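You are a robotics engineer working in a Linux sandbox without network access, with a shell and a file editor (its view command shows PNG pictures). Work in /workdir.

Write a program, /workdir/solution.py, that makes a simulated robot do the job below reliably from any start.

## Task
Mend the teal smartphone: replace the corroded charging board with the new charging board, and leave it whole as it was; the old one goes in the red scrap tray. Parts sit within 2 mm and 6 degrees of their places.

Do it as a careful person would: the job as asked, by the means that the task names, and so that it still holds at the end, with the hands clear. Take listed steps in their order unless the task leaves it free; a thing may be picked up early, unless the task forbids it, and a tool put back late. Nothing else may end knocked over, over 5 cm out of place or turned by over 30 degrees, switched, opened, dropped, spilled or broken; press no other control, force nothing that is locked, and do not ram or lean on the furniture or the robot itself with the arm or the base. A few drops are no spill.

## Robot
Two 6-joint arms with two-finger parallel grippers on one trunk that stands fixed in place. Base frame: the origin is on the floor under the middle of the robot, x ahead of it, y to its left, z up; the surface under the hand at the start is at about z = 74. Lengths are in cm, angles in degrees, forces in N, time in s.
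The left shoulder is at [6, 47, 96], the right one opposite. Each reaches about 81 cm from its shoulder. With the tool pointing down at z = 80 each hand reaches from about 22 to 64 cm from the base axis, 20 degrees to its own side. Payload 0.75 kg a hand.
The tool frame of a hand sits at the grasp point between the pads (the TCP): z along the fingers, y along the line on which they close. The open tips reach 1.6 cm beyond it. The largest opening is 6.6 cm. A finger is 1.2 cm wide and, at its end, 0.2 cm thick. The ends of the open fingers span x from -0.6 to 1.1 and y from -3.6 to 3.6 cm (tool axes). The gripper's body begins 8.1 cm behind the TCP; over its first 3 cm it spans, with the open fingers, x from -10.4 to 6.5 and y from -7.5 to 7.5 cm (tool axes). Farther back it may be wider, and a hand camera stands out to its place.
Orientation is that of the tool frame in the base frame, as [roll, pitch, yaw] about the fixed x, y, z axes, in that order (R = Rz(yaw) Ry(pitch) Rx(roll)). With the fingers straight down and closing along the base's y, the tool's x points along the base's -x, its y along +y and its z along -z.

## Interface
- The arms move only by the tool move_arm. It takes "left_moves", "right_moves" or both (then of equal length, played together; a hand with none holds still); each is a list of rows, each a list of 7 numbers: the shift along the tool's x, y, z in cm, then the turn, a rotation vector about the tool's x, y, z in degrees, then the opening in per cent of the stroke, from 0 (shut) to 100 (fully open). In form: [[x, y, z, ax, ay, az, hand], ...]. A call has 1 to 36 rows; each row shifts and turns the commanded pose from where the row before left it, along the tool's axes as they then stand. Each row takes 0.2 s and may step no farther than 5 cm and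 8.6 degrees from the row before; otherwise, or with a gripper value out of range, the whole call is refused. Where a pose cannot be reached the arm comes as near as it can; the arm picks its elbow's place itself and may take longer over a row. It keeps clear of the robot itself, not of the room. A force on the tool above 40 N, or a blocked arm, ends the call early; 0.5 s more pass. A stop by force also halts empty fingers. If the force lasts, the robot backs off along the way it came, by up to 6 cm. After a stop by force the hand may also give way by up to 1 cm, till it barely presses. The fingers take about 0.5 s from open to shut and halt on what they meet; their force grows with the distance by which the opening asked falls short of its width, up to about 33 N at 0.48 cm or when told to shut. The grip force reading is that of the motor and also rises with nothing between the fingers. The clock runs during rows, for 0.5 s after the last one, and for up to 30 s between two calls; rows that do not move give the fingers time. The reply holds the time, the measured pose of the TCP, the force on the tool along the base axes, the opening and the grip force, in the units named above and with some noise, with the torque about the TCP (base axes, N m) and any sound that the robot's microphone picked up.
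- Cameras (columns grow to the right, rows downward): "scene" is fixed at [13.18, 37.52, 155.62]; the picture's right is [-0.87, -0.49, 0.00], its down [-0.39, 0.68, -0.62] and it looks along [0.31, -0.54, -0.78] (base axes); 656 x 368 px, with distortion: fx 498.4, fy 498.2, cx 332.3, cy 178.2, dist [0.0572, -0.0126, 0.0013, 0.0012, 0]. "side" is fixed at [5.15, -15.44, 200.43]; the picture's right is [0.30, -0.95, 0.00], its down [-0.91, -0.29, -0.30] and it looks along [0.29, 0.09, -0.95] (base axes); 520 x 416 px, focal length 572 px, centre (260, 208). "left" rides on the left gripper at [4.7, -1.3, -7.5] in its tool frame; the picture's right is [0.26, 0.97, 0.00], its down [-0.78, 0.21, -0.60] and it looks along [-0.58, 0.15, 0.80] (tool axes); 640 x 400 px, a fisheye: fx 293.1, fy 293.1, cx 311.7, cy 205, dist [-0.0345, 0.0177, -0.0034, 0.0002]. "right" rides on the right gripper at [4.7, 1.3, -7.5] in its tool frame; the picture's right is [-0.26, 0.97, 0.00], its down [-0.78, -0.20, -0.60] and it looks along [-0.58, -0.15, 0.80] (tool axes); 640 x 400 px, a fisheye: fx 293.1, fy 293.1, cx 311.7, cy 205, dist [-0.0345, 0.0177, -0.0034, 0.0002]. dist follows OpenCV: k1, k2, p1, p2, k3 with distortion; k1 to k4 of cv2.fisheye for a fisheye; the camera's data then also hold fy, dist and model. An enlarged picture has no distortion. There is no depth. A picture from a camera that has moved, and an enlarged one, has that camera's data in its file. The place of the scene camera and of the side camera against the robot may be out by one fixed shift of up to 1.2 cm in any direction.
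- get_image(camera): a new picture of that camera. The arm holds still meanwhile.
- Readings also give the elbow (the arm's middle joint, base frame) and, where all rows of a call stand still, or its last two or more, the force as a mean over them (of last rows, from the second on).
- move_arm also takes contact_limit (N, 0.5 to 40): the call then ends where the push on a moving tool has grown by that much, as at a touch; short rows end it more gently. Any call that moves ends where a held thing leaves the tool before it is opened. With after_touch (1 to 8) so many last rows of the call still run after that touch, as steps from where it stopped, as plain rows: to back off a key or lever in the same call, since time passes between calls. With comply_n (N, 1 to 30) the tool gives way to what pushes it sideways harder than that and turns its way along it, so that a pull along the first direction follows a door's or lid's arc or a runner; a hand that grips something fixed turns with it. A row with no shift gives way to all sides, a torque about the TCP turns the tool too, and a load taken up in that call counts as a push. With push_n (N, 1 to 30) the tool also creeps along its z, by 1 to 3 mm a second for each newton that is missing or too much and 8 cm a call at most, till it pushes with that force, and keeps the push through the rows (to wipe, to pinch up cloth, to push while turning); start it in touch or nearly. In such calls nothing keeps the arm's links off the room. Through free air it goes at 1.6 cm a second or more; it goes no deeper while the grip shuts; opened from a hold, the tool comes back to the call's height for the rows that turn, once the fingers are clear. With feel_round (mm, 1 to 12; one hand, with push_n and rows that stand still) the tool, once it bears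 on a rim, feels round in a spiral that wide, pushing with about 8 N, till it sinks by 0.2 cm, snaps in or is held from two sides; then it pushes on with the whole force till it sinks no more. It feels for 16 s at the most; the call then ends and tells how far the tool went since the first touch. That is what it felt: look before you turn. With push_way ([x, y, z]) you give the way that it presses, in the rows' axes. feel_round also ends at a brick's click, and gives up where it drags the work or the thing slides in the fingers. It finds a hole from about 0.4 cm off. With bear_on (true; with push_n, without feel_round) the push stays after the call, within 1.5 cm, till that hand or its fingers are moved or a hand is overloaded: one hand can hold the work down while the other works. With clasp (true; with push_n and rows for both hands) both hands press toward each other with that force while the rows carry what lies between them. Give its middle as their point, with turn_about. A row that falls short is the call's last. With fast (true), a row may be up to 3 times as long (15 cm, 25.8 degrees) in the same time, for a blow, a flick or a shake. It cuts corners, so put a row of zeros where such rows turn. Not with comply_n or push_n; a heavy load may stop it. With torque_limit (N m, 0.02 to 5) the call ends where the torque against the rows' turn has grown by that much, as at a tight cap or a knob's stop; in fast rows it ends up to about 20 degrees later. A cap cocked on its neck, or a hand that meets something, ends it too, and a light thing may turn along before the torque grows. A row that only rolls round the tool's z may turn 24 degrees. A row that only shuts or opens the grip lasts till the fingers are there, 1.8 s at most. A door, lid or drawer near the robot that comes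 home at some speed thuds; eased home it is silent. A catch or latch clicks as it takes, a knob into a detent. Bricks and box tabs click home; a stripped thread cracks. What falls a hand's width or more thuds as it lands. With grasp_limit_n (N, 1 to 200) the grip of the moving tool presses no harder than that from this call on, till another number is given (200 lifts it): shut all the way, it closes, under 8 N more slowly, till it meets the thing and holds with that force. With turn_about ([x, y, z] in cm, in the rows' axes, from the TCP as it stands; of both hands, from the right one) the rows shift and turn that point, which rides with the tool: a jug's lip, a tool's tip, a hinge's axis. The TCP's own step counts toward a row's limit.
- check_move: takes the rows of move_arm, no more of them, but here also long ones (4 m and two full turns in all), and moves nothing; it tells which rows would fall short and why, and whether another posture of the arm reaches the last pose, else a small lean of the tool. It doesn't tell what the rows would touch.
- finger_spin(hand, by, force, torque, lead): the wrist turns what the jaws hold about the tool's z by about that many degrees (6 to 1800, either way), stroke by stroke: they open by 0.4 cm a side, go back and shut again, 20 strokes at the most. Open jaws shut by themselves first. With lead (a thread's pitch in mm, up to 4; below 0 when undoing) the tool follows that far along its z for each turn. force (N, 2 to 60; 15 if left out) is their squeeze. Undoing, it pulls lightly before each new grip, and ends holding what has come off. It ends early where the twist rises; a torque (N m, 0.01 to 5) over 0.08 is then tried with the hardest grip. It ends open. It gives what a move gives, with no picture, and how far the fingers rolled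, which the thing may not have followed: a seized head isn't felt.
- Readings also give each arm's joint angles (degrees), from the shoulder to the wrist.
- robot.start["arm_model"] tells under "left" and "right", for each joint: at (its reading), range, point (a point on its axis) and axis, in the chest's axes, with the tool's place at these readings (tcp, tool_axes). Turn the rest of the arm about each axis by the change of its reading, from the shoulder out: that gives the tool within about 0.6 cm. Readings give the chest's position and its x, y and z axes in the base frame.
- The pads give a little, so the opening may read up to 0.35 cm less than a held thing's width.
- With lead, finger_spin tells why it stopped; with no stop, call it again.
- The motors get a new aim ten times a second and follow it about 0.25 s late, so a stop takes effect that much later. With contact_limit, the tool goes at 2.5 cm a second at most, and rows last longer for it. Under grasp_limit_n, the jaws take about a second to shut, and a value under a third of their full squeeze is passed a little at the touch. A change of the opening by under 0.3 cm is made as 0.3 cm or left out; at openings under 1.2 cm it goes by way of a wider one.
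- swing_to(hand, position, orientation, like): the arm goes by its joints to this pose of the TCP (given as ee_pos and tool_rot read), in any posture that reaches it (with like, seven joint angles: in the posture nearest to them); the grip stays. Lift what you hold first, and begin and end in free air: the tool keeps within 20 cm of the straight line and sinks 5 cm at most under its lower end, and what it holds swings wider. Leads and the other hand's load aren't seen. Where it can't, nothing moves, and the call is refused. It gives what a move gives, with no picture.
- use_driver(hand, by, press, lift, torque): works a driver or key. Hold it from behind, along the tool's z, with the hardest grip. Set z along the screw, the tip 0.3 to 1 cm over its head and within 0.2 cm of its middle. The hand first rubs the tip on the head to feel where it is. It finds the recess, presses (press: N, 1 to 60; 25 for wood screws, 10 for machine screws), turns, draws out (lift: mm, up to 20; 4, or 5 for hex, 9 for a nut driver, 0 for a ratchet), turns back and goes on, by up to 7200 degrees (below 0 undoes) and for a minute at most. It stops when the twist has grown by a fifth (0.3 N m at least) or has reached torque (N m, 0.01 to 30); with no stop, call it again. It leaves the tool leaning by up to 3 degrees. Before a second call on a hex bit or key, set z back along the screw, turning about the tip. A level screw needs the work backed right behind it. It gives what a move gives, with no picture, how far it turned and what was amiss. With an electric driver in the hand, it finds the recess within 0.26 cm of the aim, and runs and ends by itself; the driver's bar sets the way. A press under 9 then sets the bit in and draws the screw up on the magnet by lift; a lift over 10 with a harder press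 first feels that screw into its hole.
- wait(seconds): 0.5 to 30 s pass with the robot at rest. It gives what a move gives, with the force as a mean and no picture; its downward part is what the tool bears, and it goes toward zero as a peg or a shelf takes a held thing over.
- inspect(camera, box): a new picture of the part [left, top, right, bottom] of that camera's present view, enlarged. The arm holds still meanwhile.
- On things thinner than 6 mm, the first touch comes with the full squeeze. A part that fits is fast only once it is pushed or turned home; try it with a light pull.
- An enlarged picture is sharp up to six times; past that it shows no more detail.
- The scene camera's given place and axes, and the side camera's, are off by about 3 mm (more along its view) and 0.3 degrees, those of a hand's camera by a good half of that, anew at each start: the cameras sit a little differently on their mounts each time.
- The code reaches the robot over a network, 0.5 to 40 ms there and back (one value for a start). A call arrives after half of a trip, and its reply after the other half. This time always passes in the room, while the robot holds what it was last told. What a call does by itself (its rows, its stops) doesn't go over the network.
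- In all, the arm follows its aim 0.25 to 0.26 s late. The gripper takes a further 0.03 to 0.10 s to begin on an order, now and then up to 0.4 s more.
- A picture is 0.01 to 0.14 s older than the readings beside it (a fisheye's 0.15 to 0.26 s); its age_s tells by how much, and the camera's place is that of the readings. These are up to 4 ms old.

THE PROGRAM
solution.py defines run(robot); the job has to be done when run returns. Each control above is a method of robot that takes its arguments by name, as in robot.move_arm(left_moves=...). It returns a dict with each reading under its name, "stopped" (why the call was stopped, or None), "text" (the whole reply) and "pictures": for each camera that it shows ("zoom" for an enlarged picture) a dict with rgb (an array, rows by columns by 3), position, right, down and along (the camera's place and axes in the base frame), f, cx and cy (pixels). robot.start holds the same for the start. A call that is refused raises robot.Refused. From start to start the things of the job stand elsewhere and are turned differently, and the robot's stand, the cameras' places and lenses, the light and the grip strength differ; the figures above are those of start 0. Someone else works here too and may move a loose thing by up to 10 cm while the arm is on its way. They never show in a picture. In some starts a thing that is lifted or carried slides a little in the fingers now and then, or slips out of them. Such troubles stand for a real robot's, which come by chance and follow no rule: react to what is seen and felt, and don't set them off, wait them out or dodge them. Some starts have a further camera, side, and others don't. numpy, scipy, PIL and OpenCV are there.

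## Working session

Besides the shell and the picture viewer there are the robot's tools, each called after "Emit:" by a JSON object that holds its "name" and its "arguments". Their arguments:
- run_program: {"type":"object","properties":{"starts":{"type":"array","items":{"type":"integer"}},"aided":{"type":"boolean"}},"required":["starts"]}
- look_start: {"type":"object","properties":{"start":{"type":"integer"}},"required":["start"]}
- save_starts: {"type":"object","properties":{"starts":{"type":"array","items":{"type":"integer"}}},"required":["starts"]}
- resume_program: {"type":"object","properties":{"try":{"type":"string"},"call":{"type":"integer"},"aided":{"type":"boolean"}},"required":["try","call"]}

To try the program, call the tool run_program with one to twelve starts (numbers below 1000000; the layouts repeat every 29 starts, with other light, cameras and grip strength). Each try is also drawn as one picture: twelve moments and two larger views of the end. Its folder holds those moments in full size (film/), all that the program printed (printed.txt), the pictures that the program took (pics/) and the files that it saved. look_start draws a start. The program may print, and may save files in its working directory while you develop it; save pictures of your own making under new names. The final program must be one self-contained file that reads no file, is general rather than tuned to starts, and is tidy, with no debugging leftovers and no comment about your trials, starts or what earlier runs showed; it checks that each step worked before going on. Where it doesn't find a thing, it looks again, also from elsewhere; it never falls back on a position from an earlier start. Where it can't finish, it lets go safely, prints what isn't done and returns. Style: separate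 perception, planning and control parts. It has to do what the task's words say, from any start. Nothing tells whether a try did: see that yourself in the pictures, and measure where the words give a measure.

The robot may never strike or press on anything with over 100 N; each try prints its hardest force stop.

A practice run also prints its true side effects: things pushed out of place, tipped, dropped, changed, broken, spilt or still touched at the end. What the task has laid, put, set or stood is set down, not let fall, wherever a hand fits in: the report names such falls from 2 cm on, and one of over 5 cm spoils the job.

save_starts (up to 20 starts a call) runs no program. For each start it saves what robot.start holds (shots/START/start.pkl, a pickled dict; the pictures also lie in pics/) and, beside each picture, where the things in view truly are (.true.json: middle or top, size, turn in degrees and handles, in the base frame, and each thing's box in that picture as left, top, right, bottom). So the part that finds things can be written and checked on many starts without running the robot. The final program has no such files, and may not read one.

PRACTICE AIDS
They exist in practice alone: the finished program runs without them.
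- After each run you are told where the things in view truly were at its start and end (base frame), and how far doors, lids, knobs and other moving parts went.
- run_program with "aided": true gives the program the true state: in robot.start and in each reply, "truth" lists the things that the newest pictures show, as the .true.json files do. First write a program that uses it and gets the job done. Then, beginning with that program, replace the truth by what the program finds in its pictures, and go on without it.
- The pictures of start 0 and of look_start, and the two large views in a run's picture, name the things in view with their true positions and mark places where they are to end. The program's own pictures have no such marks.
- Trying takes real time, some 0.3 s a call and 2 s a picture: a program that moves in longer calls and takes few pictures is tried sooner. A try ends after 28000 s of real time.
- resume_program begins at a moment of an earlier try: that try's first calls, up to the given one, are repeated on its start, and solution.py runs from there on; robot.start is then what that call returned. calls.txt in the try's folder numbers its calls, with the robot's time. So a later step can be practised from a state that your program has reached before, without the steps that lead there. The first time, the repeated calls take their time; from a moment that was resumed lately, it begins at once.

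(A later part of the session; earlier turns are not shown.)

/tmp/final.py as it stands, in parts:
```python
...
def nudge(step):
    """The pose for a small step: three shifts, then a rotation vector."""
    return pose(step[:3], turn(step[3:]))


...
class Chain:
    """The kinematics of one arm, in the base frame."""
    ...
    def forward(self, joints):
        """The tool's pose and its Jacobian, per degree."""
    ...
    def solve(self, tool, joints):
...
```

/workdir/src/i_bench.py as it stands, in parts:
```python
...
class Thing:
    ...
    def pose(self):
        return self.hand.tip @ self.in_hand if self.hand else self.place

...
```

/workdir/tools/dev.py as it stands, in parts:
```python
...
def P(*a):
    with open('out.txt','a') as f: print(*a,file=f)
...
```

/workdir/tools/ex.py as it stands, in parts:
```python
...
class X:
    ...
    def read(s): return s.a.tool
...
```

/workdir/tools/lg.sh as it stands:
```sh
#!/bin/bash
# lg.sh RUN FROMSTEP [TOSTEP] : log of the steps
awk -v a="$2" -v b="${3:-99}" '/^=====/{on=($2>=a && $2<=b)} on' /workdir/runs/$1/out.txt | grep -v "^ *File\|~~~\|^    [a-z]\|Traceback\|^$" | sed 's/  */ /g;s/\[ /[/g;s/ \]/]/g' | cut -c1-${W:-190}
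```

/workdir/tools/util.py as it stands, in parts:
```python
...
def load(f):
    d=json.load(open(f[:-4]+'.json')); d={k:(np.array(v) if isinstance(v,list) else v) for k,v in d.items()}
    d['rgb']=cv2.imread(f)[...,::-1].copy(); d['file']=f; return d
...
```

View /workdir/view/a.png

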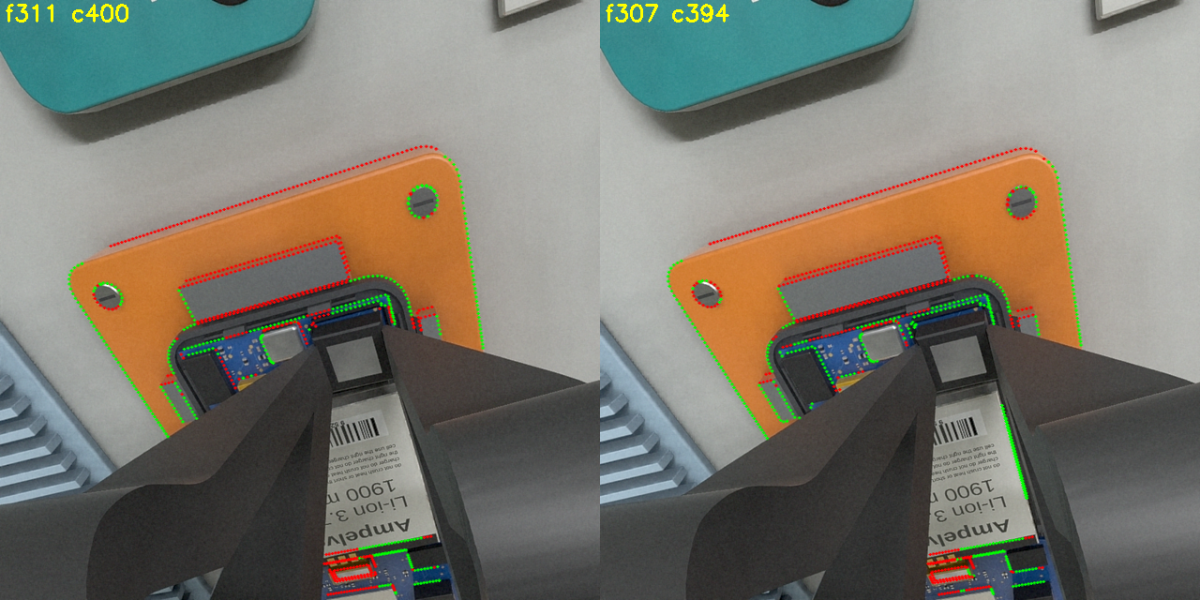

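```bash
cd /workdir; cat > /tmp/a7.py <<'E'
import sys;sys.argv=sys.argv[:1]
exec(open('/workdir/tools/dv.py').read())
import re
np.set_printoptions(precision=2,suppress=True,linewidth=200)
S=pickle.load(open('/workdir/shots/0/start.pkl','rb'))
rows=[];T=[]
for d in sorted(glob.glob('/workdir/runs/03[12]_*')):
    D=pickle.load(open(d+'/dev.pkl','rb'));C=D['calls'];M={m['n']:m for m in D['moves']};ch={s:Chain(S,s) for s in('left','right')}
    def tool(n,s):
        r=C[n-1][2];return pose(r[s+'_ee_pos'],Rotation.from_euler('xyz',r[s+'_tool_rot'],degrees=True).as_matrix())
    for n,c in enumerate(C,1):
        if c[0]!='move_arm': continue
        s='left' if 'left_moves' in c[1] else 'right';mv=c[1][s+'_moves']
        if len(mv)==1 and n not in M and C[n-2][0]=='inspect' and n-2 in M:
            m=M[n-2];aim=ch[s].forward(m['aim'])[0]@nudge(np.array(mv[0][:6]));a1=ch[s].solve(aim,m['aim'])
            q0=ch[s].solve(tool(n-2,s),m['got']);q1=ch[s].solve(tool(n,s),q0);q2=ch[s].solve(tool(n+1,s),q0)
            rows.append((d[-12:],n,a1-m['aim'],q1-q0,q2-q1,tool(n,s)[:3,3]-tool(n-2,s)[:3,3],m['hr']))
        if n in M and len(M[n]['path'])==3 and np.allclose(M[n]['path'][-1]-M[n]['q'],[0,1,0,0,0,0]):
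            m=M[n];t0,J=ch[s].forward(m['q']);t1=ch[s].forward(m['got'])[0]
            last=not(n+1 in M and len(M[n+1]['path'])==3 and np.allclose(M[n+1]['path'][-1]-M[n+1]['q'],[0,1,0,0,0,0]))
            T.append(((m['got']-m['q'])[1],(t1-t0)[2,3]/J[2,1],last,m['F'][2],np.linalg.norm((t1-t0)[:2,3]),d[-12:],n))
for tag in('031','032'):
    R=[r for r in rows if tag in r[0]];A=np.array([r[2] for r in R]);Q=np.array([r[3] for r in R]);Q2=np.array([r[4] for r in R]);P=np.array([r[5] for r in R])
    print(tag,len(R),'rms aim',A.std(0),'rms q',Q.std(0),'next',Q2.std(0),'slope',(A*Q).sum(0)/(A*A).sum(0),'pos',P.std(0))
for r in sorted(rows,key=lambda r:-np.linalg.norm(r[5]))[:12]: print(r[0],r[1],r[2],r[3],r[5],round(r[6]))
import collections
print('touch rounds: shoulder, z share, F')
H=collections.defaultdict(list)
for t in T: H[(min(int(max(t[0],0)/0.2),5),min(int(max(t[1],0)/0.15),6))].append(t[3])
for i in range(6): print('sh %.1f'%(i*0.2),' '.join(('%3d(%2.0f)'%(len(H[i,j]),np.mean(H[i,j])) if H[i,j] else '   -   ') for j in range(7)))
for t in T:
    if t[0]>=0.4 and t[1]<0.3: print(np.array(t[:5],float),t[5:])
E
python3 /tmp/a7.py; W=150 tools/lg.sh 032_start133 13 13 | grep "seat\|check\|T " | head -8
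```

```text
031 46 rms aim [0.09 0.75 0.12 0.07 0.2  0.11] rms q [0.02 0.05 0.16 0.07 0.2  0.07] next [0.02 0.05 0.15 0.11 0.22 0.11] slope [-0.   -0.03 -0.47 -0.33 -0.19 -0.31] pos [0.04 0.04 0.05]
032 160 rms aim [0.08 0.46 0.11 0.06 0.16 0.08] rms q [0.02 0.05 0.14 0.07 0.23 0.08] next [0.03 0.05 0.16 0.11 0.22 0.13] slope [-0.06 -0.03 -0.26 -0.3  -0.48 -0.21] pos [0.04 0.05 0.05]
032_start135 551 [ 0.04  0.29 -0.02 -0.03 -0.03  0.05] [ 0.   -0.02  0.62 -0.04 -0.47 -0.02] [-0.11 -0.11 -0.29] 56
/031_start20 663 [-0.07  1.06 -0.1   0.05 -0.26  0.01] [ 0.   -0.15  0.77  0.02 -0.76  0.02] [-0.08 -0.04 -0.23] 57
032_start141 540 [-0.03 -0.37 -0.1  -0.03  0.14  0.03] [-0.   -0.04 -0.4   0.02  0.43 -0.05] [0.04 0.04 0.24] 57
032_start132 431 [-0.01  0.22 -0.06  0.07 -0.02 -0.1 ] [-0.   -0.01  0.36  0.01 -0.21 -0.  ] [-0.07 -0.08 -0.17] 57
032_start132 100 [ 0.03 -0.45 -0.08 -0.08  0.21  0.15] [-0.01 -0.07 -0.03  0.02 -0.41 -0.13] [0.12 0.13 0.09] 57
032_start142 169 [-0.01 -0.2  -0.14 -0.05 -0.19  0.12] [-0.04 -0.06  0.12  0.1   0.43 -0.08] [-0.12 -0.15 -0.01] 57
/031_start20 418 [ 0.02  0.71 -0.04  0.04  0.18 -0.04] [ 0.01 -0.    0.16 -0.    0.2   0.01] [-0.13 -0.08 -0.08] 57
032_start141 534 [-0.03 -0.43  0.02  0.   -0.23  0.11] [-0.03  0.06 -0.15  0.05  0.65 -0.05] [-0.1  -0.14 -0.01] 57
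032_start141 485 [-0.14  0.65  0.02 -0.03  0.04 -0.04] [ 0.02 -0.08 -0.05  0.07 -0.23 -0.01] [0.06 0.12 0.1 ] 56
032_start134 151 [-0.06 -0.91  0.08 -0.08  0.04  0.03] [ 0.01 -0.05  0.16 -0.01  0.28 -0.16] [-0.08  0.14 -0.04] 57
032_start133 210 [ 0.07  0.39 -0.07 -0.03  0.27  0.02] [ 0.   -0.01  0.35 -0.03 -0.56  0.09] [ 0.   -0.02 -0.16] 57
032_start140 471 [ 0.04 -0.64 -0.14  0.01 -0.13  0.02] [-0.02 -0.06  0.16 -0.01  0.26 -0.  ] [-0.07  0.14 -0.03] 57
touch rounds: shoulder, z share, F
sh 0.0 135(13)  21(11)   3( 8)    -       -       -       -   
sh 0.2  29(12)  56(11)  65(11)   4( 8)    -       -       -   
sh 0.4  11(12)   5(10)  45(10)  49(10)   1( 9)    -       -   
sh 0.6   1(12)   1(10)   4(12)   3( 8)  12( 8)   1( 5)    -   
sh 0.8    -       -       -      1( 9)    -      1( 6)   1( 6)
sh 1.0    -       -      1(10)    -       -       -      1( 6)
[ 0.52  0.23  0.   11.6   0.06] ('/031_start15', 181)
[0.52 0.22 0.   9.9  0.01] ('/031_start15', 184)
[ 0.5   0.02  0.   11.6   0.12] ('/031_start15', 185)
[ 0.44 -0.01  0.   12.6   0.18] ('/031_start15', 186)
[ 0.49 -0.02  0.   11.3   0.14] ('/031_start15', 187)
[0.53 0.14 0.   9.9  0.11] ('/031_start15', 190)
[ 0.53 -0.    0.   12.    0.14] ('/031_start15', 191)
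[ 0.57  0.01  0.   11.5   0.15] ('/031_start15', 192)
[ 0.43 -0.01  0.   12.2   0.13] ('/031_start15', 193)
[ 0.42  0.21  0.   13.6   0.02] ('s/031_start2', 304)
[ 0.46  0.03  0.   10.8   0.03] ('/031_start20', 384)
[ 0.4   0.14  0.   10.2   0.06] ('032_start137', 31)
[0.45 0.22 0.   8.5  0.07] ('032_start137', 224)
[ 0.66  0.07  0.   12.    0.14] ('032_start139', 267)
[ 0.53  0.03  0.   13.3   0.22] ('032_start139', 268)
[ 0.49 -0.01  0.   13.    0.14] ('032_start139', 269)
[0.7  0.22 0.   9.8  0.02] ('032_start141', 260)
[0.48 0.29 0.   8.3  0.02] ('032_start141', 317)
409 seat charging coil [0.24 -0. 0.11 -0.29 0.66 0.31] ~ [0.08 0.36 1.49]
412 seat charging coil [0.23 -0. 0.11 -0.3 0.62 0.22] ~ [-0.02 -0.02 0.99]
418 seat charging coil [0.23 -0. 0.1 -0.3 0.72 0.36] ~ [0.04 -0.07 0.53]
424 seat charging coil [0.23 -0. 0.11 -0.35 0.7 0.26] ~ [-0.06 0.07 0.57]
428 seat charging coil [0.23 -0. 0.1 -0.36 0.74 0.28] ~ [-0.02 -0. 0.58] ~ [-0.01 -0.03 0.51]
436 check charging coil True 3.68 ~ [0.03 -0.1 0.17]
 T coil -0.8,-0.1,1 y0 t4 z0.5
436 TROUBLE the charging coil did not drop into its seat
```

```bash
cd /workdir && wc -l src/*.py tools/dev.py && cat src/a_base.py src/g_arm.py src/h_hand.py
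```

```text
    73 src/a_base.py
    92 src/b_solid.py
    60 src/c_models.py
   369 src/d_vision.py
    61 src/f_kin.py
    89 src/g_arm.py
   163 src/h_hand.py
   219 src/i_bench.py
   220 src/j_plan.py
   342 src/k_handling.py
   199 src/l_repair.py
    16 src/z_run.py
    90 tools/dev.py
  1993 total
"""Mend the teal smartphone: swap its corroded charging board for the new one.

The file has four parts: shapes (what things look like), perception (where they are),
control (moving the soft arms) and planning (the steps of the repair and their checks).
Lengths are in cm and angles in degrees.  Poses are 4 x 4 matrices.
"""
import itertools

import cv2
import numpy as np
from scipy.ndimage import maximum_filter1d
from scipy.spatial import ConvexHull, Delaunay
from scipy.spatial.transform import Rotation


class Trouble(Exception):
    """A step could not be done."""


def turn(vector):
    return Rotation.from_rotvec(vector, degrees=True).as_matrix()


def turn_of(matrix):
    return Rotation.from_matrix(matrix).as_rotvec(degrees=True)


def pose(position=(0, 0, 0), rotation=None, yaw=0.0):
    result = np.eye(4)
    result[:3, :3] = turn([0, 0, yaw]) if rotation is None else rotation
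    result[:3, 3] = position
    return result


def inverse(p):
    return pose(-p[:3, :3].T @ p[:3, 3], p[:3, :3].T)


def apply(p, points):
    return np.asarray(points, float) @ p[:3, :3].T + p[:3, 3]


def nudge(step):
    """The pose for a small step: three shifts, then a rotation vector."""
    return pose(step[:3], turn(step[3:]))


def rigid(p):
    """The same pose, rid of the rounding errors that would grow from one correction to the next."""
    return nudge(step_of(p))


def step_of(p):
    return np.r_[p[:3, 3], turn_of(p[:3, :3])]


def yaw_of(p):
    return float(np.degrees(np.arctan2(p[1, 0], p[0, 0])))


def tilt_of(p):
    return float(np.degrees(np.arccos(np.clip(p[2, 2], -1, 1))))


def best_of(entries):
    """Of some (score, thing) pairs the one with the highest score."""
    return max(entries, key=lambda entry: entry[0], default=(0.0, None))


def wrap(angle, period=360.0):
    return (angle + period / 2) % period - period / 2


class Arm:
    """One soft arm.  Its joints stick within a band about their aim, so each aim is led by that band."""

    BAND, WIDENING = np.array([0.17, 1.19, 0.3, 0.08, 0.24, 0.12]), np.array([0, 0.012, -0.011, 0, 0, 0])
    SAG, SAGGING = np.array([0, -0.6, 0, 0, 0, 0]), np.array([0, -0.025, 0, 0, 0, 0])
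    TOLERANCE = np.array([0.03, 0.03, 0.08, 0.8, 0.8, 0.5])
    RELUCTANCE = np.array([3.0, 2.0, 1.5, 0.4, 0.5, 0.3])

    def __init__(self, robot, side):
        self.robot, self.side, self.chain = robot, side, Chain(robot.start, side)
        self.opening, self.offset, self.snaps = 100.0, np.zeros(6), 0
        self.note(robot.start)
        self.aim = self.tool.copy()

    def note(self, reply):
        """Take over the readings of a reply."""
        side = self.side
        rotation = Rotation.from_euler("xyz", reply[side + "_tool_rot"], degrees=True).as_matrix()
        self.tool = pose(reply[side + "_ee_pos"], rotation)
        self.joints = self.chain.solve(self.tool, np.array(reply[side + "_joint angles"])[Chain.LIVE])
        self.gap, self.force = reply[side + "_finger_gap"], np.array(reply[side + "_force"])
        self.stopped = reply.get("stopped")
        self.snaps += any(line.startswith("heard") and ("snap" in line or "click" in line)
                          for line in reply.get("text", "").split("\n"))

    def send(self, aims, rest=0, **options):
        """Run through these joint aims, one row for each."""
        rows = []
        for joints in aims:
            target = self.chain.forward(joints)[0]
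            step = step_of(inverse(self.aim) @ target)
            for left in range(int(max(np.linalg.norm(step[:3]) / 4.5, np.linalg.norm(step[3:]) / 8) + 1), 0, -1):
                step = (step_of(inverse(self.aim) @ target) / left).round(2)
                self.aim = self.aim @ nudge(step)
                rows.append([*map(float, step), self.opening])
        rows += [[0.0] * 6 + [self.opening]] * rest
        for first in range(0, len(rows), 36):
            reply = self.robot.move_arm(**{self.side + "_moves": rows[first:first + 36]}, **options)
            self.note(reply)
            if self.stopped:
                self.aim = self.tool.copy()
                return
            if "out of reach" in reply["text"]:
                self.stopped = "the pose is out of its reach"
                self.aim = self.chain.forward(self.joints + self.lead(self.joints, np.sign(aims[-1] - self.joints)))[0]
                return

    def lead(self, joints, way):
        """How far the aims must lie beyond the joints to move them a given way; that grows with the arm's reach."""
        reach = np.linalg.norm((apply(self.chain.forward(joints)[0], self.chain.wrist) - self.chain.shoulder)[:2])
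        return self.offset + self.SAG + self.SAGGING * (reach - 44) + (self.BAND + self.WIDENING * (reach - 44)) * way

    def follow(self, path, rest=0, learn=0.5, **options):
        """Move through a list of joint positions."""
        ways = np.tanh(np.diff([self.joints, *path], axis=0) / 0.06)
        self.send([joints + self.lead(joints, way) for joints, way in zip(path, ways)], rest, **options)
        if not self.stopped:
            self.offset = np.clip(self.offset + learn * np.clip(path[-1] - self.joints, -0.8, 0.8), -1.5, 1.5)

    def line(self, goal, pace):
        """Joint positions along the straight way to a tool pose."""
        joints, end = self.joints, self.chain.posture(goal)
        count = int(max(np.linalg.norm(miss(goal, self.tool)[:3]) / pace, np.abs(end - joints)[3:].max() / 7.5) + 1)
        path = []
        for share in np.arange(1, count + 1) / count:
            between = self.chain.forward(self.joints + share * (end - self.joints))[0]
            between[:3, 3] = self.tool[:3, 3] + share * (goal[:3, 3] - self.tool[:3, 3])
            joints = self.chain.solve(between, joints)
            path.append(joints)
        return path

    def stand_aside(self):
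        """Go to a pose high on the arm's own side, out of the way of the other arm and of the cameras."""
        self.opening = 100.0
        self.follow(self.line(pose(self.chain.shoulder * [1, 0.8, 1] + [30, 0, 0], attitude()), 4.0), rest=2)

    def near(self, goal, point):
        """Joints close to the present ones that put a point of the tool where it is at the goal pose."""
        joints = self.joints.copy()
        for _ in range(3):
            tool, jacobian = self.chain.forward(joints)
            jacobian[:3] += np.radians(np.cross(jacobian[3:].T, tool[:3, :3] @ point)).T
            error = miss(goal @ pose(point), tool @ pose(point))
            joints += np.linalg.lstsq(np.r_[jacobian / self.TOLERANCE[:, None], np.diag(self.RELUCTANCE)],
                                      np.r_[error / self.TOLERANCE, self.RELUCTANCE * (self.joints - joints)],
                                      rcond=None)[0]
        return joints


TIP = pose([0.4, 0, 1.59])
STROKE = 6.6
OPEN_FINGERS = [(FINGERS[sign], pose([0, sign * STROKE / 2, 0])) for sign in (-1, 1)]
SINK, BEAR = np.array([0, 1, 0, 0, 0, 0]), np.array([0, 1, 0.35, 0, 0, 0])


def attitude(yaw=0.0, lean=0.0):
    """Fingers down and closing across the given heading, with their tips leaning toward it."""
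    return turn([0, 0, yaw]) @ turn([0, -lean, 0]) @ np.diag([-1.0, 1.0, -1.0])


def raised(place, height):
    return pose([0, 0, height]) @ place


class Hand:
    """An arm with its fingers and its camera.  It is steered by the pose of its finger tips in the holder's frame."""

    def __init__(self, arm, holder):
        self.robot, self.side, self.arm = arm.robot, arm.side, arm
        self.lens = View(arm.robot.start["pictures"][arm.side])
        self.nominal = inverse(self.arm.chain.tool) @ self.lens.pose
        self.mount, self.base = self.nominal.copy(), inverse(holder)
        self.shift, self.skew = np.zeros(3), np.eye(3)
        self.oriented, self.clarity, self.squeeze = False, 0.55, 200

    @property
    def tip(self):
        read = self.base @ self.arm.tool @ TIP
        return pose(read[:3, 3] + self.shift, self.skew @ read[:3, :3])

    @property
    def camera(self):
        return self.tip @ inverse(TIP) @ self.mount

    @property
    def lowest(self):
        """The height of the lower corner of the finger tips."""
        return self.tip[2, 3] - 0.5 * abs(self.tip[2, 0])

    def fingers(self):
        return [(FINGERS[sign], self.tip @ inverse(TIP) @ pose([0, sign * self.arm.gap / 2, 0])) for sign in (-1, 1)]

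    def tool_for(self, tip):
        return inverse(self.base) @ pose(tip[:3, 3] - self.shift, self.skew.T @ tip[:3, :3]) @ inverse(TIP)

    def correct(self, motion):
        """Take into account that the fixed things appear moved by this much."""
        true, tip = inverse(motion) @ self.tip, self.tip
        self.shift = self.shift + true[:3, 3] - tip[:3, 3]
        self.skew = turn(turn_of(true[:3, :3] @ tip[:3, :3].T @ self.skew))

    def distance(self, point):
        """How far a point is from the shoulder, on the level."""
        return np.linalg.norm((point - apply(self.base, self.arm.chain.shoulder))[:2])

    def stretch(self, tip):
        """How far the arm has to reach for a pose; infinite if it would meet the trunk or a joint's end."""
        chain, tool = self.arm.chain, self.tool_for(tip)
        stretch = chain.stretch(tool)
        if stretch > 60 or chain.room(tool) < 0:
            return stretch if stretch > 60 else np.inf
        joints = chain.posture(tool)
        return stretch if ((joints > chain.range[:, 0] + 4) & (joints < chain.range[:, 1] - 4)).all() else np.inf

    def look(self, points=None, least=110):
        """A picture, enlarged so that it holds these points if any are given."""
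        if points is None:
            view = View(self.robot.get_image(camera=self.side)["pictures"][self.side])
        else:
            view = enlarge(self.robot, self.side, self.lens, apply(inverse(self.camera), points), least)
        self.arm.tool = rigid(view.pose @ inverse(self.nominal))
        view.pose = self.camera
        return view

    def calibrate(self):
        """Find how the camera sits on the hand from a picture of the open fingers, if that is the clearest so far."""
        view = self.look(np.concatenate([apply(place, body.corners[:4]) for body, place in self.fingers()]), 280)
        result = fit(view, self.fingers(), [], [], self.tip, [0.4, 0.4, 0.4, 0.2, 0.2, 0.2], reach=0.6)
        log("calibrate", result.support, step_of(inverse(self.tip) @ result.motion @ self.tip)[:3])  # DEV
        if result.support > self.clarity:
            self.mount, self.clarity = inverse(result.motion @ self.tip @ inverse(TIP)) @ self.camera, result.support

    def check(self):
        if self.arm.stopped:
            raise Trouble(f"the {self.side} arm stopped: {self.arm.stopped}")

    def grip(self, opening, squeeze=200):
        self.arm.opening = float(np.clip(100 * opening / STROKE, 0, 100))
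        self.arm.send([], rest=2, **({} if squeeze == self.squeeze else {"grasp_limit_n": squeeze}))
        self.squeeze = squeeze

    def go(self, tip, pace=3.0, **options):
        self.arm.follow(self.arm.line(self.tool_for(tip), pace), **options)
        self.check()

    def rise(self, height, pace=1.0, **options):
        self.go(raised(self.tip, height), pace, **{"learn": 0.0, **options})

    def travel(self, tip, floor):
        """Go to a pose in free air, no lower than the floor on the way, and come to rest for a picture."""
        far = np.linalg.norm((tip - self.tip)[:2, 3]) > 1.5
        if far and self.tip[2, 3] < floor - 0.4:
            self.rise(floor - self.tip[2, 3])
        if far and tip[2, 3] < floor - 0.3:
            self.go(raised(tip, floor - tip[2, 3]))
            self.go(tip, pace=1.0, rest=1)
        else:
            self.go(tip, rest=2)

    def step(self, tip, point=(0, 0, 0), **options):
        """One small move that puts a point, given in the frame of the tips, where it is at this pose."""
        joints = self.arm.near(self.tool_for(tip), apply(TIP, point))
        self.arm.follow([(joints + self.arm.joints) / 2, joints], **options)
        self.check()

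    def touch(self):
        """Sink till something bears the hand.  Only the shoulder is moved, so the tips do not slide once in touch."""
        for _ in range(5):
            joints = self.arm.joints
            self.arm.follow([joints + angle * SINK for angle in (0.33, 0.66, 1.0)], learn=0.0)
            self.check()
            if (self.arm.joints - joints) @ SINK < 0.4:
                return
        raise Trouble(f"the {self.side} hand feels nothing under it")

    def ease(self):
        """Take the weight off what the hand rests on, so that the fingers can slide on it."""
        arm, level = self.arm, self.tip[2, 3]
        for share in (0.4, 0.0):
            arm.send([arm.joints + arm.lead(arm.joints, -share * SINK)], rest=1)
            self.check()
            if self.tip[2, 3] < level + 0.1:
                return
            self.touch()

    def relax(self):
        """Let no joint pull hard, so that the hand neither creeps nor springs while the fingers move."""
        arm = self.arm
        arm.offset[0] = 0.0
        pull = arm.chain.solve(arm.aim, arm.joints) - arm.joints - arm.lead(arm.joints, 0.0)
        arm.send([arm.joints + arm.lead(arm.joints, 0.4 * np.clip(pull / arm.BAND, -1, 1))])
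        self.check()

    def bear(self, force):
        """Push ever harder on what the hand rests on, till it snaps or the force is reached."""
        arm, snaps = self.arm, self.arm.snaps
        start = arm.joints + arm.lead(arm.joints, SINK)
        for angle in np.arange(1.5, 6.0, 0.6):
            arm.send([start + angle * BEAR], rest=2)
            log("bear", angle, self)  # DEV
            if arm.stopped or arm.snaps > snaps or arm.force[2] > force:
                break

    def settle(self, tip, points, across, upright, tries=4):
        """Step toward a pose till the readings put these points within the given distances of their goals."""
        for _ in range(tries):
            self.step(tip, np.mean(points, 0), rest=1)
            errors = apply(self.tip, points) - apply(tip, points)
            if np.linalg.norm(errors[:, :2], axis=1).max() < across and abs(errors[:, 2].mean()) < upright:
                break
```

```bash
cd /workdir && cat src/k_handling.py
```

```text
class Handling:
    """Looking for things, and taking, setting down, seating and pressing one part."""

    def __init__(self, robot):
        self.robot, self.bench, self.space = robot, Bench(), FreeSpace()
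        self.arms, self.hands, self.active = [Arm(robot, side) for side in ("right", "left")], [], None

    # ---- getting about

    def cruise(self, part=None):
        """The height of the finger tips at which they, and a part in them, pass over everything."""
        top = max(apply(thing.pose, thing.corners())[:, 2].max() for thing in self.bench.known() if thing is not part)
        if part and part.hand:
            return top + 0.9 + part.hand.tip[2, 3] - apply(part.pose, part.corners())[:, 2].min()
        return top + 1.5

    def retire(self, hand):
        """Take an empty hand up and to its own side, out of the other's way."""
        if self.bench.held_by(hand) is None:
            hand.rise(max(0.0, 8 - hand.tip[2, 3]), pace=2.0)
            hand.arm.stand_aside()

    def use(self, hand):
        if self.active not in (None, hand):
            self.retire(self.active)
        self.active = hand
        if not hand.oriented:
            self.orient(hand)

    # ---- looking

    def orient(self, hand):
        """Find how a hand's camera sits and, where it can, the holder; gives the views that showed the holder."""
        bench, views = self.bench, []
        hand.arm.opening = 100.0
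        body = Body([solid for thing in [bench.holder, *bench.phone()] for solid in thing.body.solids])
        shoulder = apply(hand.base, hand.arm.chain.shoulder)
        heading = np.degrees(np.arctan2(-shoulder[1], -shoulder[0]))
        for back, height, yaw in ((5, 14, 0), (15, 9, 0), (12, 14, heading), (18, 7, heading), (8, 18, -heading / 2)):
            hand.travel(vantage(hand, turn([0, 0, yaw]) @ [-back, 0, 0], height, attitude(yaw)), height)
            if hand.clarity < 0.86:
                hand.calibrate()
            view = hand.look()
            for place in likely_places(view, body, 0.0, np.zeros(2), 8, count=2, yaws=range(-12, 13, 4)):
                hand.correct(place)
                view.pose = hand.camera
                if bench.anchor(hand, view, 1.2):
                    views.append(view)
                    break
                hand.correct(inverse(place))
                view.pose = hand.camera
            if views and hand.clarity >= 0.86:
                break
        hand.oriented = True
        return views

    def search(self, thing, near):
        """Look for a thing from one place after another, and more closely at what may be it."""
        bench, thing.lost, thing.seated = self.bench, True, False
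        load = bench.held_by(self.active)
        hands = [self.active] + [hand for hand in self.hands if hand is not self.active and not load]
        height, lean = (self.cruise(load), load.lean) if load else (7.0, 0)
        best = 0.42, None
        for hand, tip, middle in lookouts(hands, self.space, near, height, lean):
            self.use(hand)
            hand.arm.opening = 0.0 if load else 100.0
            hand.travel(tip, min(height, 6))
            view = hand.look()
            if np.linalg.norm(tip[:2, 3]) < 14:
                bench.anchor(hand, view, 0.7)
            for score, place in bench.identify(hand, view, thing, bench.guesses(view, thing, middle, 15))[:3]:
                if score > 0.15 and best[0] < 0.62:
                    closer = bench.rate(hand, hand.look(apply(place, thing.corners(1.0))), thing, place)
                    log("search", thing.name, tip, score, closer[0], apply(closer[1], thing.body.middle), yaw_of(closer[1]), tilt_of(closer[1]))  # DEV
                    best = best_of([best, closer])
            if best[0] >= 0.62:
                break
        if best[1] is None:
            raise Trouble(f"the {thing.name} is not to be seen")
        thing.place, thing.lost = best[1], False
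        truth()  # DEV

    def phone_view(self, hand, point=None):
        """A picture of the part of the phone round a point or the fingers, by which the hand's pose is corrected."""
        middle = np.clip(hand.tip[:3, 3] if point is None else point, [-4, -1, 0.5], [2, 1, 0.5])
        view = hand.look([middle + (x, y, 0) for x in (-4.2, 4.2) for y in (-4.6, 4.6)])
        if not self.bench.anchor(hand, view, 0.3 if hand.tip[2, 3] < 2.5 else 0.7):
            raise Trouble("the holder is not to be seen")
        return view

    def watch(self, hand, part, reach):
        """Look at a part under the fingers; it may be off by reach."""
        bench = self.bench
        if part.over_holder:
            view = self.phone_view(hand)
            found = part.seated and part.presses or bench.measure(hand, view, part, 0.4 * reach, 5 * reach, 0.1 * reach, 1.5 * reach)
            found = found or part.seated or reach < 0.5
        else:
            view = hand.look(apply(part.place, part.corners(reach + 0.2)))
            found = bench.measure(hand, view, part, reach, 10 * reach, 0.4 * reach, 1.5 * reach, close_up=True)
            log("resembles", part.name, bench.resembles(hand, view, part))  # DEV
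            found = found and (reach < 0.5 or bench.resembles(hand, view, part) > 0.25)
        if not found:
            part.lost = True
            raise Trouble(f"the {part.name} is not where it was")

    def spot_is_clear(self, hand, part, place):
        """Look, from beside it, whether the bench is still bare where a held part is to go."""
        outline = footprint(part, place, 0.2)
        tip = place @ inverse(part.in_hand)
        tip[2, 3] = self.cruise(part)
        hand.travel(sidelong(hand, part, tip, outline, self.space), tip[2, 3])
        points, marked = marks_on_bench(hand.look(), sum(self.bench.surroundings(hand), []), outline.mean(0), 9)
        inside = Delaunay(outline).find_simplex(points[:, :2]) >= 0
        log("spot check", part.name, int(inside.sum()), int((marked & inside).sum()), int(marked.sum()))  # DEV
        if (marked & inside).sum() < 8:
            return True
        self.space.block(points[marked])
        return False

    # ---- handling one part

    def pick(self, part, hand, grip, lean, play):
        self.use(hand)
        part.grip, part.lean = grip, lean
        hand.arm.opening = min(100.0, 100 * (grip.width + play) / STROKE)
        clear = part.body.high[2] - grip.point[2] + 0.4
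        hand.travel(raised(part.place @ part.hold, clear + 2.2), self.cruise())
        self.watch(hand, part, 1.0)
        hand.go(raised(part.place @ part.hold, clear + 0.2), pace=1.0)
        for _ in range(2):
            self.approach(hand, part, clear, 0.15)
            if np.abs(self.grip_error(hand, part)[:2]).max() < 0.13:
                break
        grip.misses += 1
        if part.over_holder:
            self.reach_in(hand, part)
        else:
            self.stand_by(hand, part, play)
        hand.grip(0, part.squeeze)
        log("grip", lean, part.grips.index(grip), play, self.grip_error(hand, part), hand)  # DEV
        if not self.grips(hand, part):
            self.adjust_grip(hand, part)
            raise Trouble(f"the fingers did not close on the {part.name}")
        for other in part.grips:
            other.misses = 0
        taken = step_of(inverse(part.place @ part.hold) @ hand.tip) * [1, 0, 1, 0, 1, 0]
        part.hand, part.in_hand, part.seated = hand, inverse(part.hold @ nudge(taken)), False
        start = hand.tip
        for height, pace in ((0.45, 0.15), (1.0, 0.2), (2.0, 0.35), (3.0, 0.5), (4.0, 0.5)):
            hand.go(raised(start, height), pace, learn=0.0)
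            log("lift", height, hand.tip[:3, 3] - start[:3, 3])  # DEV
            if hand.tip[2, 3] - start[2, 3] > 0.6:
                return self.check_grip(part)
        raise Trouble(f"the {part.name} does not come loose")

    def grips(self, hand, part):
        return abs(hand.arm.gap - (part.grip.width - 0.1)) < 0.2

    def check_grip(self, part):
        if not self.grips(part.hand, part):
            raise Trouble(f"the {part.name} slipped out of the fingers")

    def adjust_grip(self, hand, part):
        """After a grip that closed on something else, aim a little higher; after one that missed, a little lower."""
        if part.seated:
            part.grip.point[2] += 0.05 * np.sign(hand.arm.gap - part.grip.width)
        hand.grip(max(part.grip.width, hand.arm.gap) + 0.5)

    def grip_error(self, hand, part):
        """How far the finger tips are from their place on a part: along them, across them and downward."""
        level = inverse(part.grip.hold(0))
        return (level @ inverse(part.place) @ hand.tip - level @ part.hold)[:3, 3]

    def approach(self, hand, part, height, upright):
        points = [(0, sign * part.grip.width / 2, 0) for sign in (-1, 1)]
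        hand.settle(raised(part.place @ part.hold, height), points, 0.12, upright, tries=3)
        self.watch(hand, part, 0.3)
        log("pick", part.name, height, self.grip_error(hand, part), hand)  # DEV

    def reach_in(self, hand, part):
        """Bring the open fingers to a part in the phone, by sight."""
        for _ in range(4):
            self.approach(hand, part, 0.0, 0.06)
            if (np.abs(self.grip_error(hand, part)) < [0.2, 0.2, 0.08]).all():
                break
        hand.relax()

    def stand_by(self, hand, part, play):
        """Stand the open fingers down on either side of a part, which tells just how low it lies."""
        def above_sole(height):
            return raised(part.place @ part.hold, part.sole - part.grip.point[2] + height)

        for attempt in range(4):
            if attempt:
                hand.rise(0.4, pace=0.2)
            hand.settle(above_sole(0.3), [(0, 0, 0)], min(0.15, play / 6), 0.2, 3)
            hand.touch()
            sole = apply(part.place, [*part.grip.point[:2], part.sole])
            rise = hand.lowest - sole[2]
            log("touch", rise, hand)  # DEV
            if rise > 0.3:
                hand.rise(0.5, pace=0.2)
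                break
            if rise > -0.3:
                sight = sole - hand.camera[:3, 3]
                part.move(pose(sight * rise / sight[2]))
            if part.step or rise <= -0.3:
                hand.settle(above_sole(part.step), [(0, 0, 0)], 0.2, 0.08)
            else:
                hand.ease()
            self.bench.measure(hand, hand.look(apply(part.place, part.corners(0.5))), part, 0.3, 3, 0.01, 0.5)
            log("eased", hand.lowest - sole[2] - rise, self.grip_error(hand, part), hand)  # DEV
            if (np.abs(self.grip_error(hand, part)[:2]) < np.array([0.25, 0.45]) + 0.05 * attempt).all():
                return
        raise Trouble(f"the fingers do not come down beside the {part.name}")

    def let_go(self, hand, part, play):
        part.place, part.hand = part.pose, None
        hand.grip(part.grip.width + play)

    def tip_for(self, part, place, tilt=0.0):
        """The pose of the finger tips that puts a held part at a pose, or stands it there on its edge by a tilt."""
        tip = place @ inverse(part.in_hand) @ pose(rotation=turn([0, -tilt, 0]))
        level, tilted = (apply(where, part.corners())[:, 2].min() for where in (place, tip @ part.in_hand))
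        return raised(tip, level - tilted)

    def set_down(self, part, place, tilt=0.0):
        """Set a held part down at a pose; False if it meets something above that."""
        hand, tip = part.hand, self.tip_for(part, place, tilt)
        hand.travel(raised(tip, 1.2), self.cruise(part))
        self.check_grip(part)
        hand.step(raised(tip, 0.25), learn=0.0)
        hand.touch()
        rise = hand.tip[2, 3] - tip[2, 3]
        log("set", part.name, rise, hand)  # DEV
        if rise > 0.55:
            hand.rise(1.5, pace=0.4)
            return False
        hand.correct(pose([0, 0, rise]))
        hand.ease()
        self.let_go(hand, part, 1.2)
        part.place = pose((part.middle - apply(place, part.body.middle)) * [1, 1, 0]) @ place
        hand.rise(0.8, pace=0.3)
        hand.rise(2.4, rest=2)
        self.watch(hand, part, 0.7)
        log("lies", part.name, part.middle, yaw_of(part.place), tilt_of(part.place))  # DEV
        return True

    def misfit(self, part):
        """How far the lower corners of a part are beside their seat in the phone at most, and above it on the whole."""
        errors = apply(inverse(self.bench.frame.place) @ part.pose, part.base()) - part.base()
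        log("   misfit", errors.mean(0))  # DEV
        return np.array([np.linalg.norm(errors[:, :2], axis=1).max(), errors[:, 2].mean()])

    def check_slide(self, part):
        """See from close up whether a narrow part has slid along the fingers, which a wider picture does not tell."""
        hand, before = part.hand, part.in_hand
        if not part.wide:
            self.bench.measure(hand, hand.look(apply(part.pose, part.corners(0.7))), part, 0.5, 5, 0.3, 1.0, close_up=True)
            slide = (apply(part.in_hand, part.body.middle) - apply(before, part.body.middle))[2]
            log("slide", slide)  # DEV
            if abs(slide) < 0.15:
                part.in_hand = before

    def seat(self, part):
        """Line a held part up just above its seat, and let it go."""
        bench, hand = self.bench, part.hand
        hand.travel(raised(bench.frame.place @ inverse(part.in_hand), part.hover + 1.2), self.cruise(part))
        self.check_slide(part)
        for attempt in range(15):
            self.check_grip(part)
            view = self.phone_view(hand)
            if not any(bench.measure(hand, view, part, reach, 10 * reach, 0.1 * reach, 3 * reach)
                       for reach in ((0.4, 1.0) if attempt == 0 else (0.2, 0.5, 1.0))):
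                raise Trouble(f"the {part.name} is not to be seen in the fingers")
            log("seat", part.name, step_of(inverse(part.hold) @ inverse(part.in_hand)))  # DEV
            if (self.misfit(part) < [0.06 + 0.004 * attempt, part.hover + 0.12]).all():
                hand.relax()
                if self.misfit(part)[0] < 0.09 + 0.004 * attempt:
                    self.let_go(hand, part, part.play)
                    return hand.rise(0.6, pace=0.2)
            points, goal = apply(part.in_hand, part.base()), raised(bench.frame.place, part.hover) @ inverse(part.in_hand)
            if attempt % 5:
                hand.settle(goal, points, 0.05, 0.1, tries=5)
            else:
                hand.arm.offset[0] = 0.0
                hand.settle(raised(goal, 0.4), points, 0.15, 0.1, tries=2)
        raise Trouble(f"the {part.name} cannot be lined up with its seat")

    def locate(self, hand, part):
        """Find from two sides just how a part lies on the phone or the holder; False if it is not to be seen there."""
        bench, sights, views = self.bench, [], []
        guess = part.place  # DEV
        hand.arm.opening = 100.0
        for tip in side_views(hand, part.middle):
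            hand.travel(tip, 2.6)
            view = self.phone_view(hand, part.middle)
            if any(bench.measure(hand, view, part, reach, 12 * reach, 0.3 * reach, 6 * reach) for reach in (0.4, 1.2)):
                sights.append((view.pose[:3, 3], part.middle))
                views.append((view, bench.surroundings(hand, [part])))
            log("side", yaw_of(tip), len(sights), part.middle - apply(guess, part.body.middle), yaw_of(part.place), tilt_of(part.place))  # DEV
            if len(sights) == 2:
                part.move(pose(meeting_point(sights) - part.middle))
                level = part.place
                for view, surroundings in views:
                    pivot = part.place @ pose(part.body.middle)
                    part.move(fit(view, [(part.body, part.place)], *surroundings, pivot, [0.01, 0.01, 0.01, 6, 6, 3], 0.22).motion)
                if tilt_of(part.place) < (7 if part.presses else 3):
                    part.place = pose(part.middle, yaw=yaw_of(level)) @ pose(-part.body.middle)
                return True
        return False

    def is_seated(self, hand, part, slack):
        """Draw the hand back and look whether a part lies in its seat, or loose on its catch, within the slack."""
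        hand.rise(max(0.0, 2.6 - hand.tip[2, 3]))
        part.place, part.seated = self.bench.frame.place.copy(), False
        part.lost = not self.locate(hand, part)
        log("check", part.name, not part.lost, tilt_of(part.place))  # DEV
        part.seated = not part.lost and (self.misfit(part) < [slack + 0.08, slack + 0.25 * bool(part.presses)]).all()
        truth()  # DEV
        if part.seated:
            part.place = self.bench.frame.place.copy()
        return part.seated

    def press(self, hand, part, point):
        """Push on a point of a part with the shut finger tips, till it snaps home."""
        top = self.bench.frame.place @ pose(point)
        lean = easiest_lean(hand, lambda lean: [top @ pose(rotation=attitude(0, lean))])[0]
        slant = np.sin(np.radians(lean))
        spot = top @ pose([0.3 * np.sign(slant), 0, 0.5 * abs(slant)], attitude(0, lean))
        hand.arm.opening, snaps = 0.0, hand.arm.snaps
        hand.travel(raised(spot, 1.5), self.cruise())
        hand.grip(0)
        self.phone_view(hand)
        hand.settle(raised(spot, 0.5), [(0, 0, 0)], 0.1, 0.15)
        hand.touch()
        log("press", lean, hand.tip[:3, 3] - spot[:3, 3], hand)  # DEV
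        if hand.arm.snaps == snaps:
            hand.bear(32)
        log("pressed", hand.tip[:3, 3] - spot[:3, 3])  # DEV
        hand.rise(0.8, pace=0.3)
```

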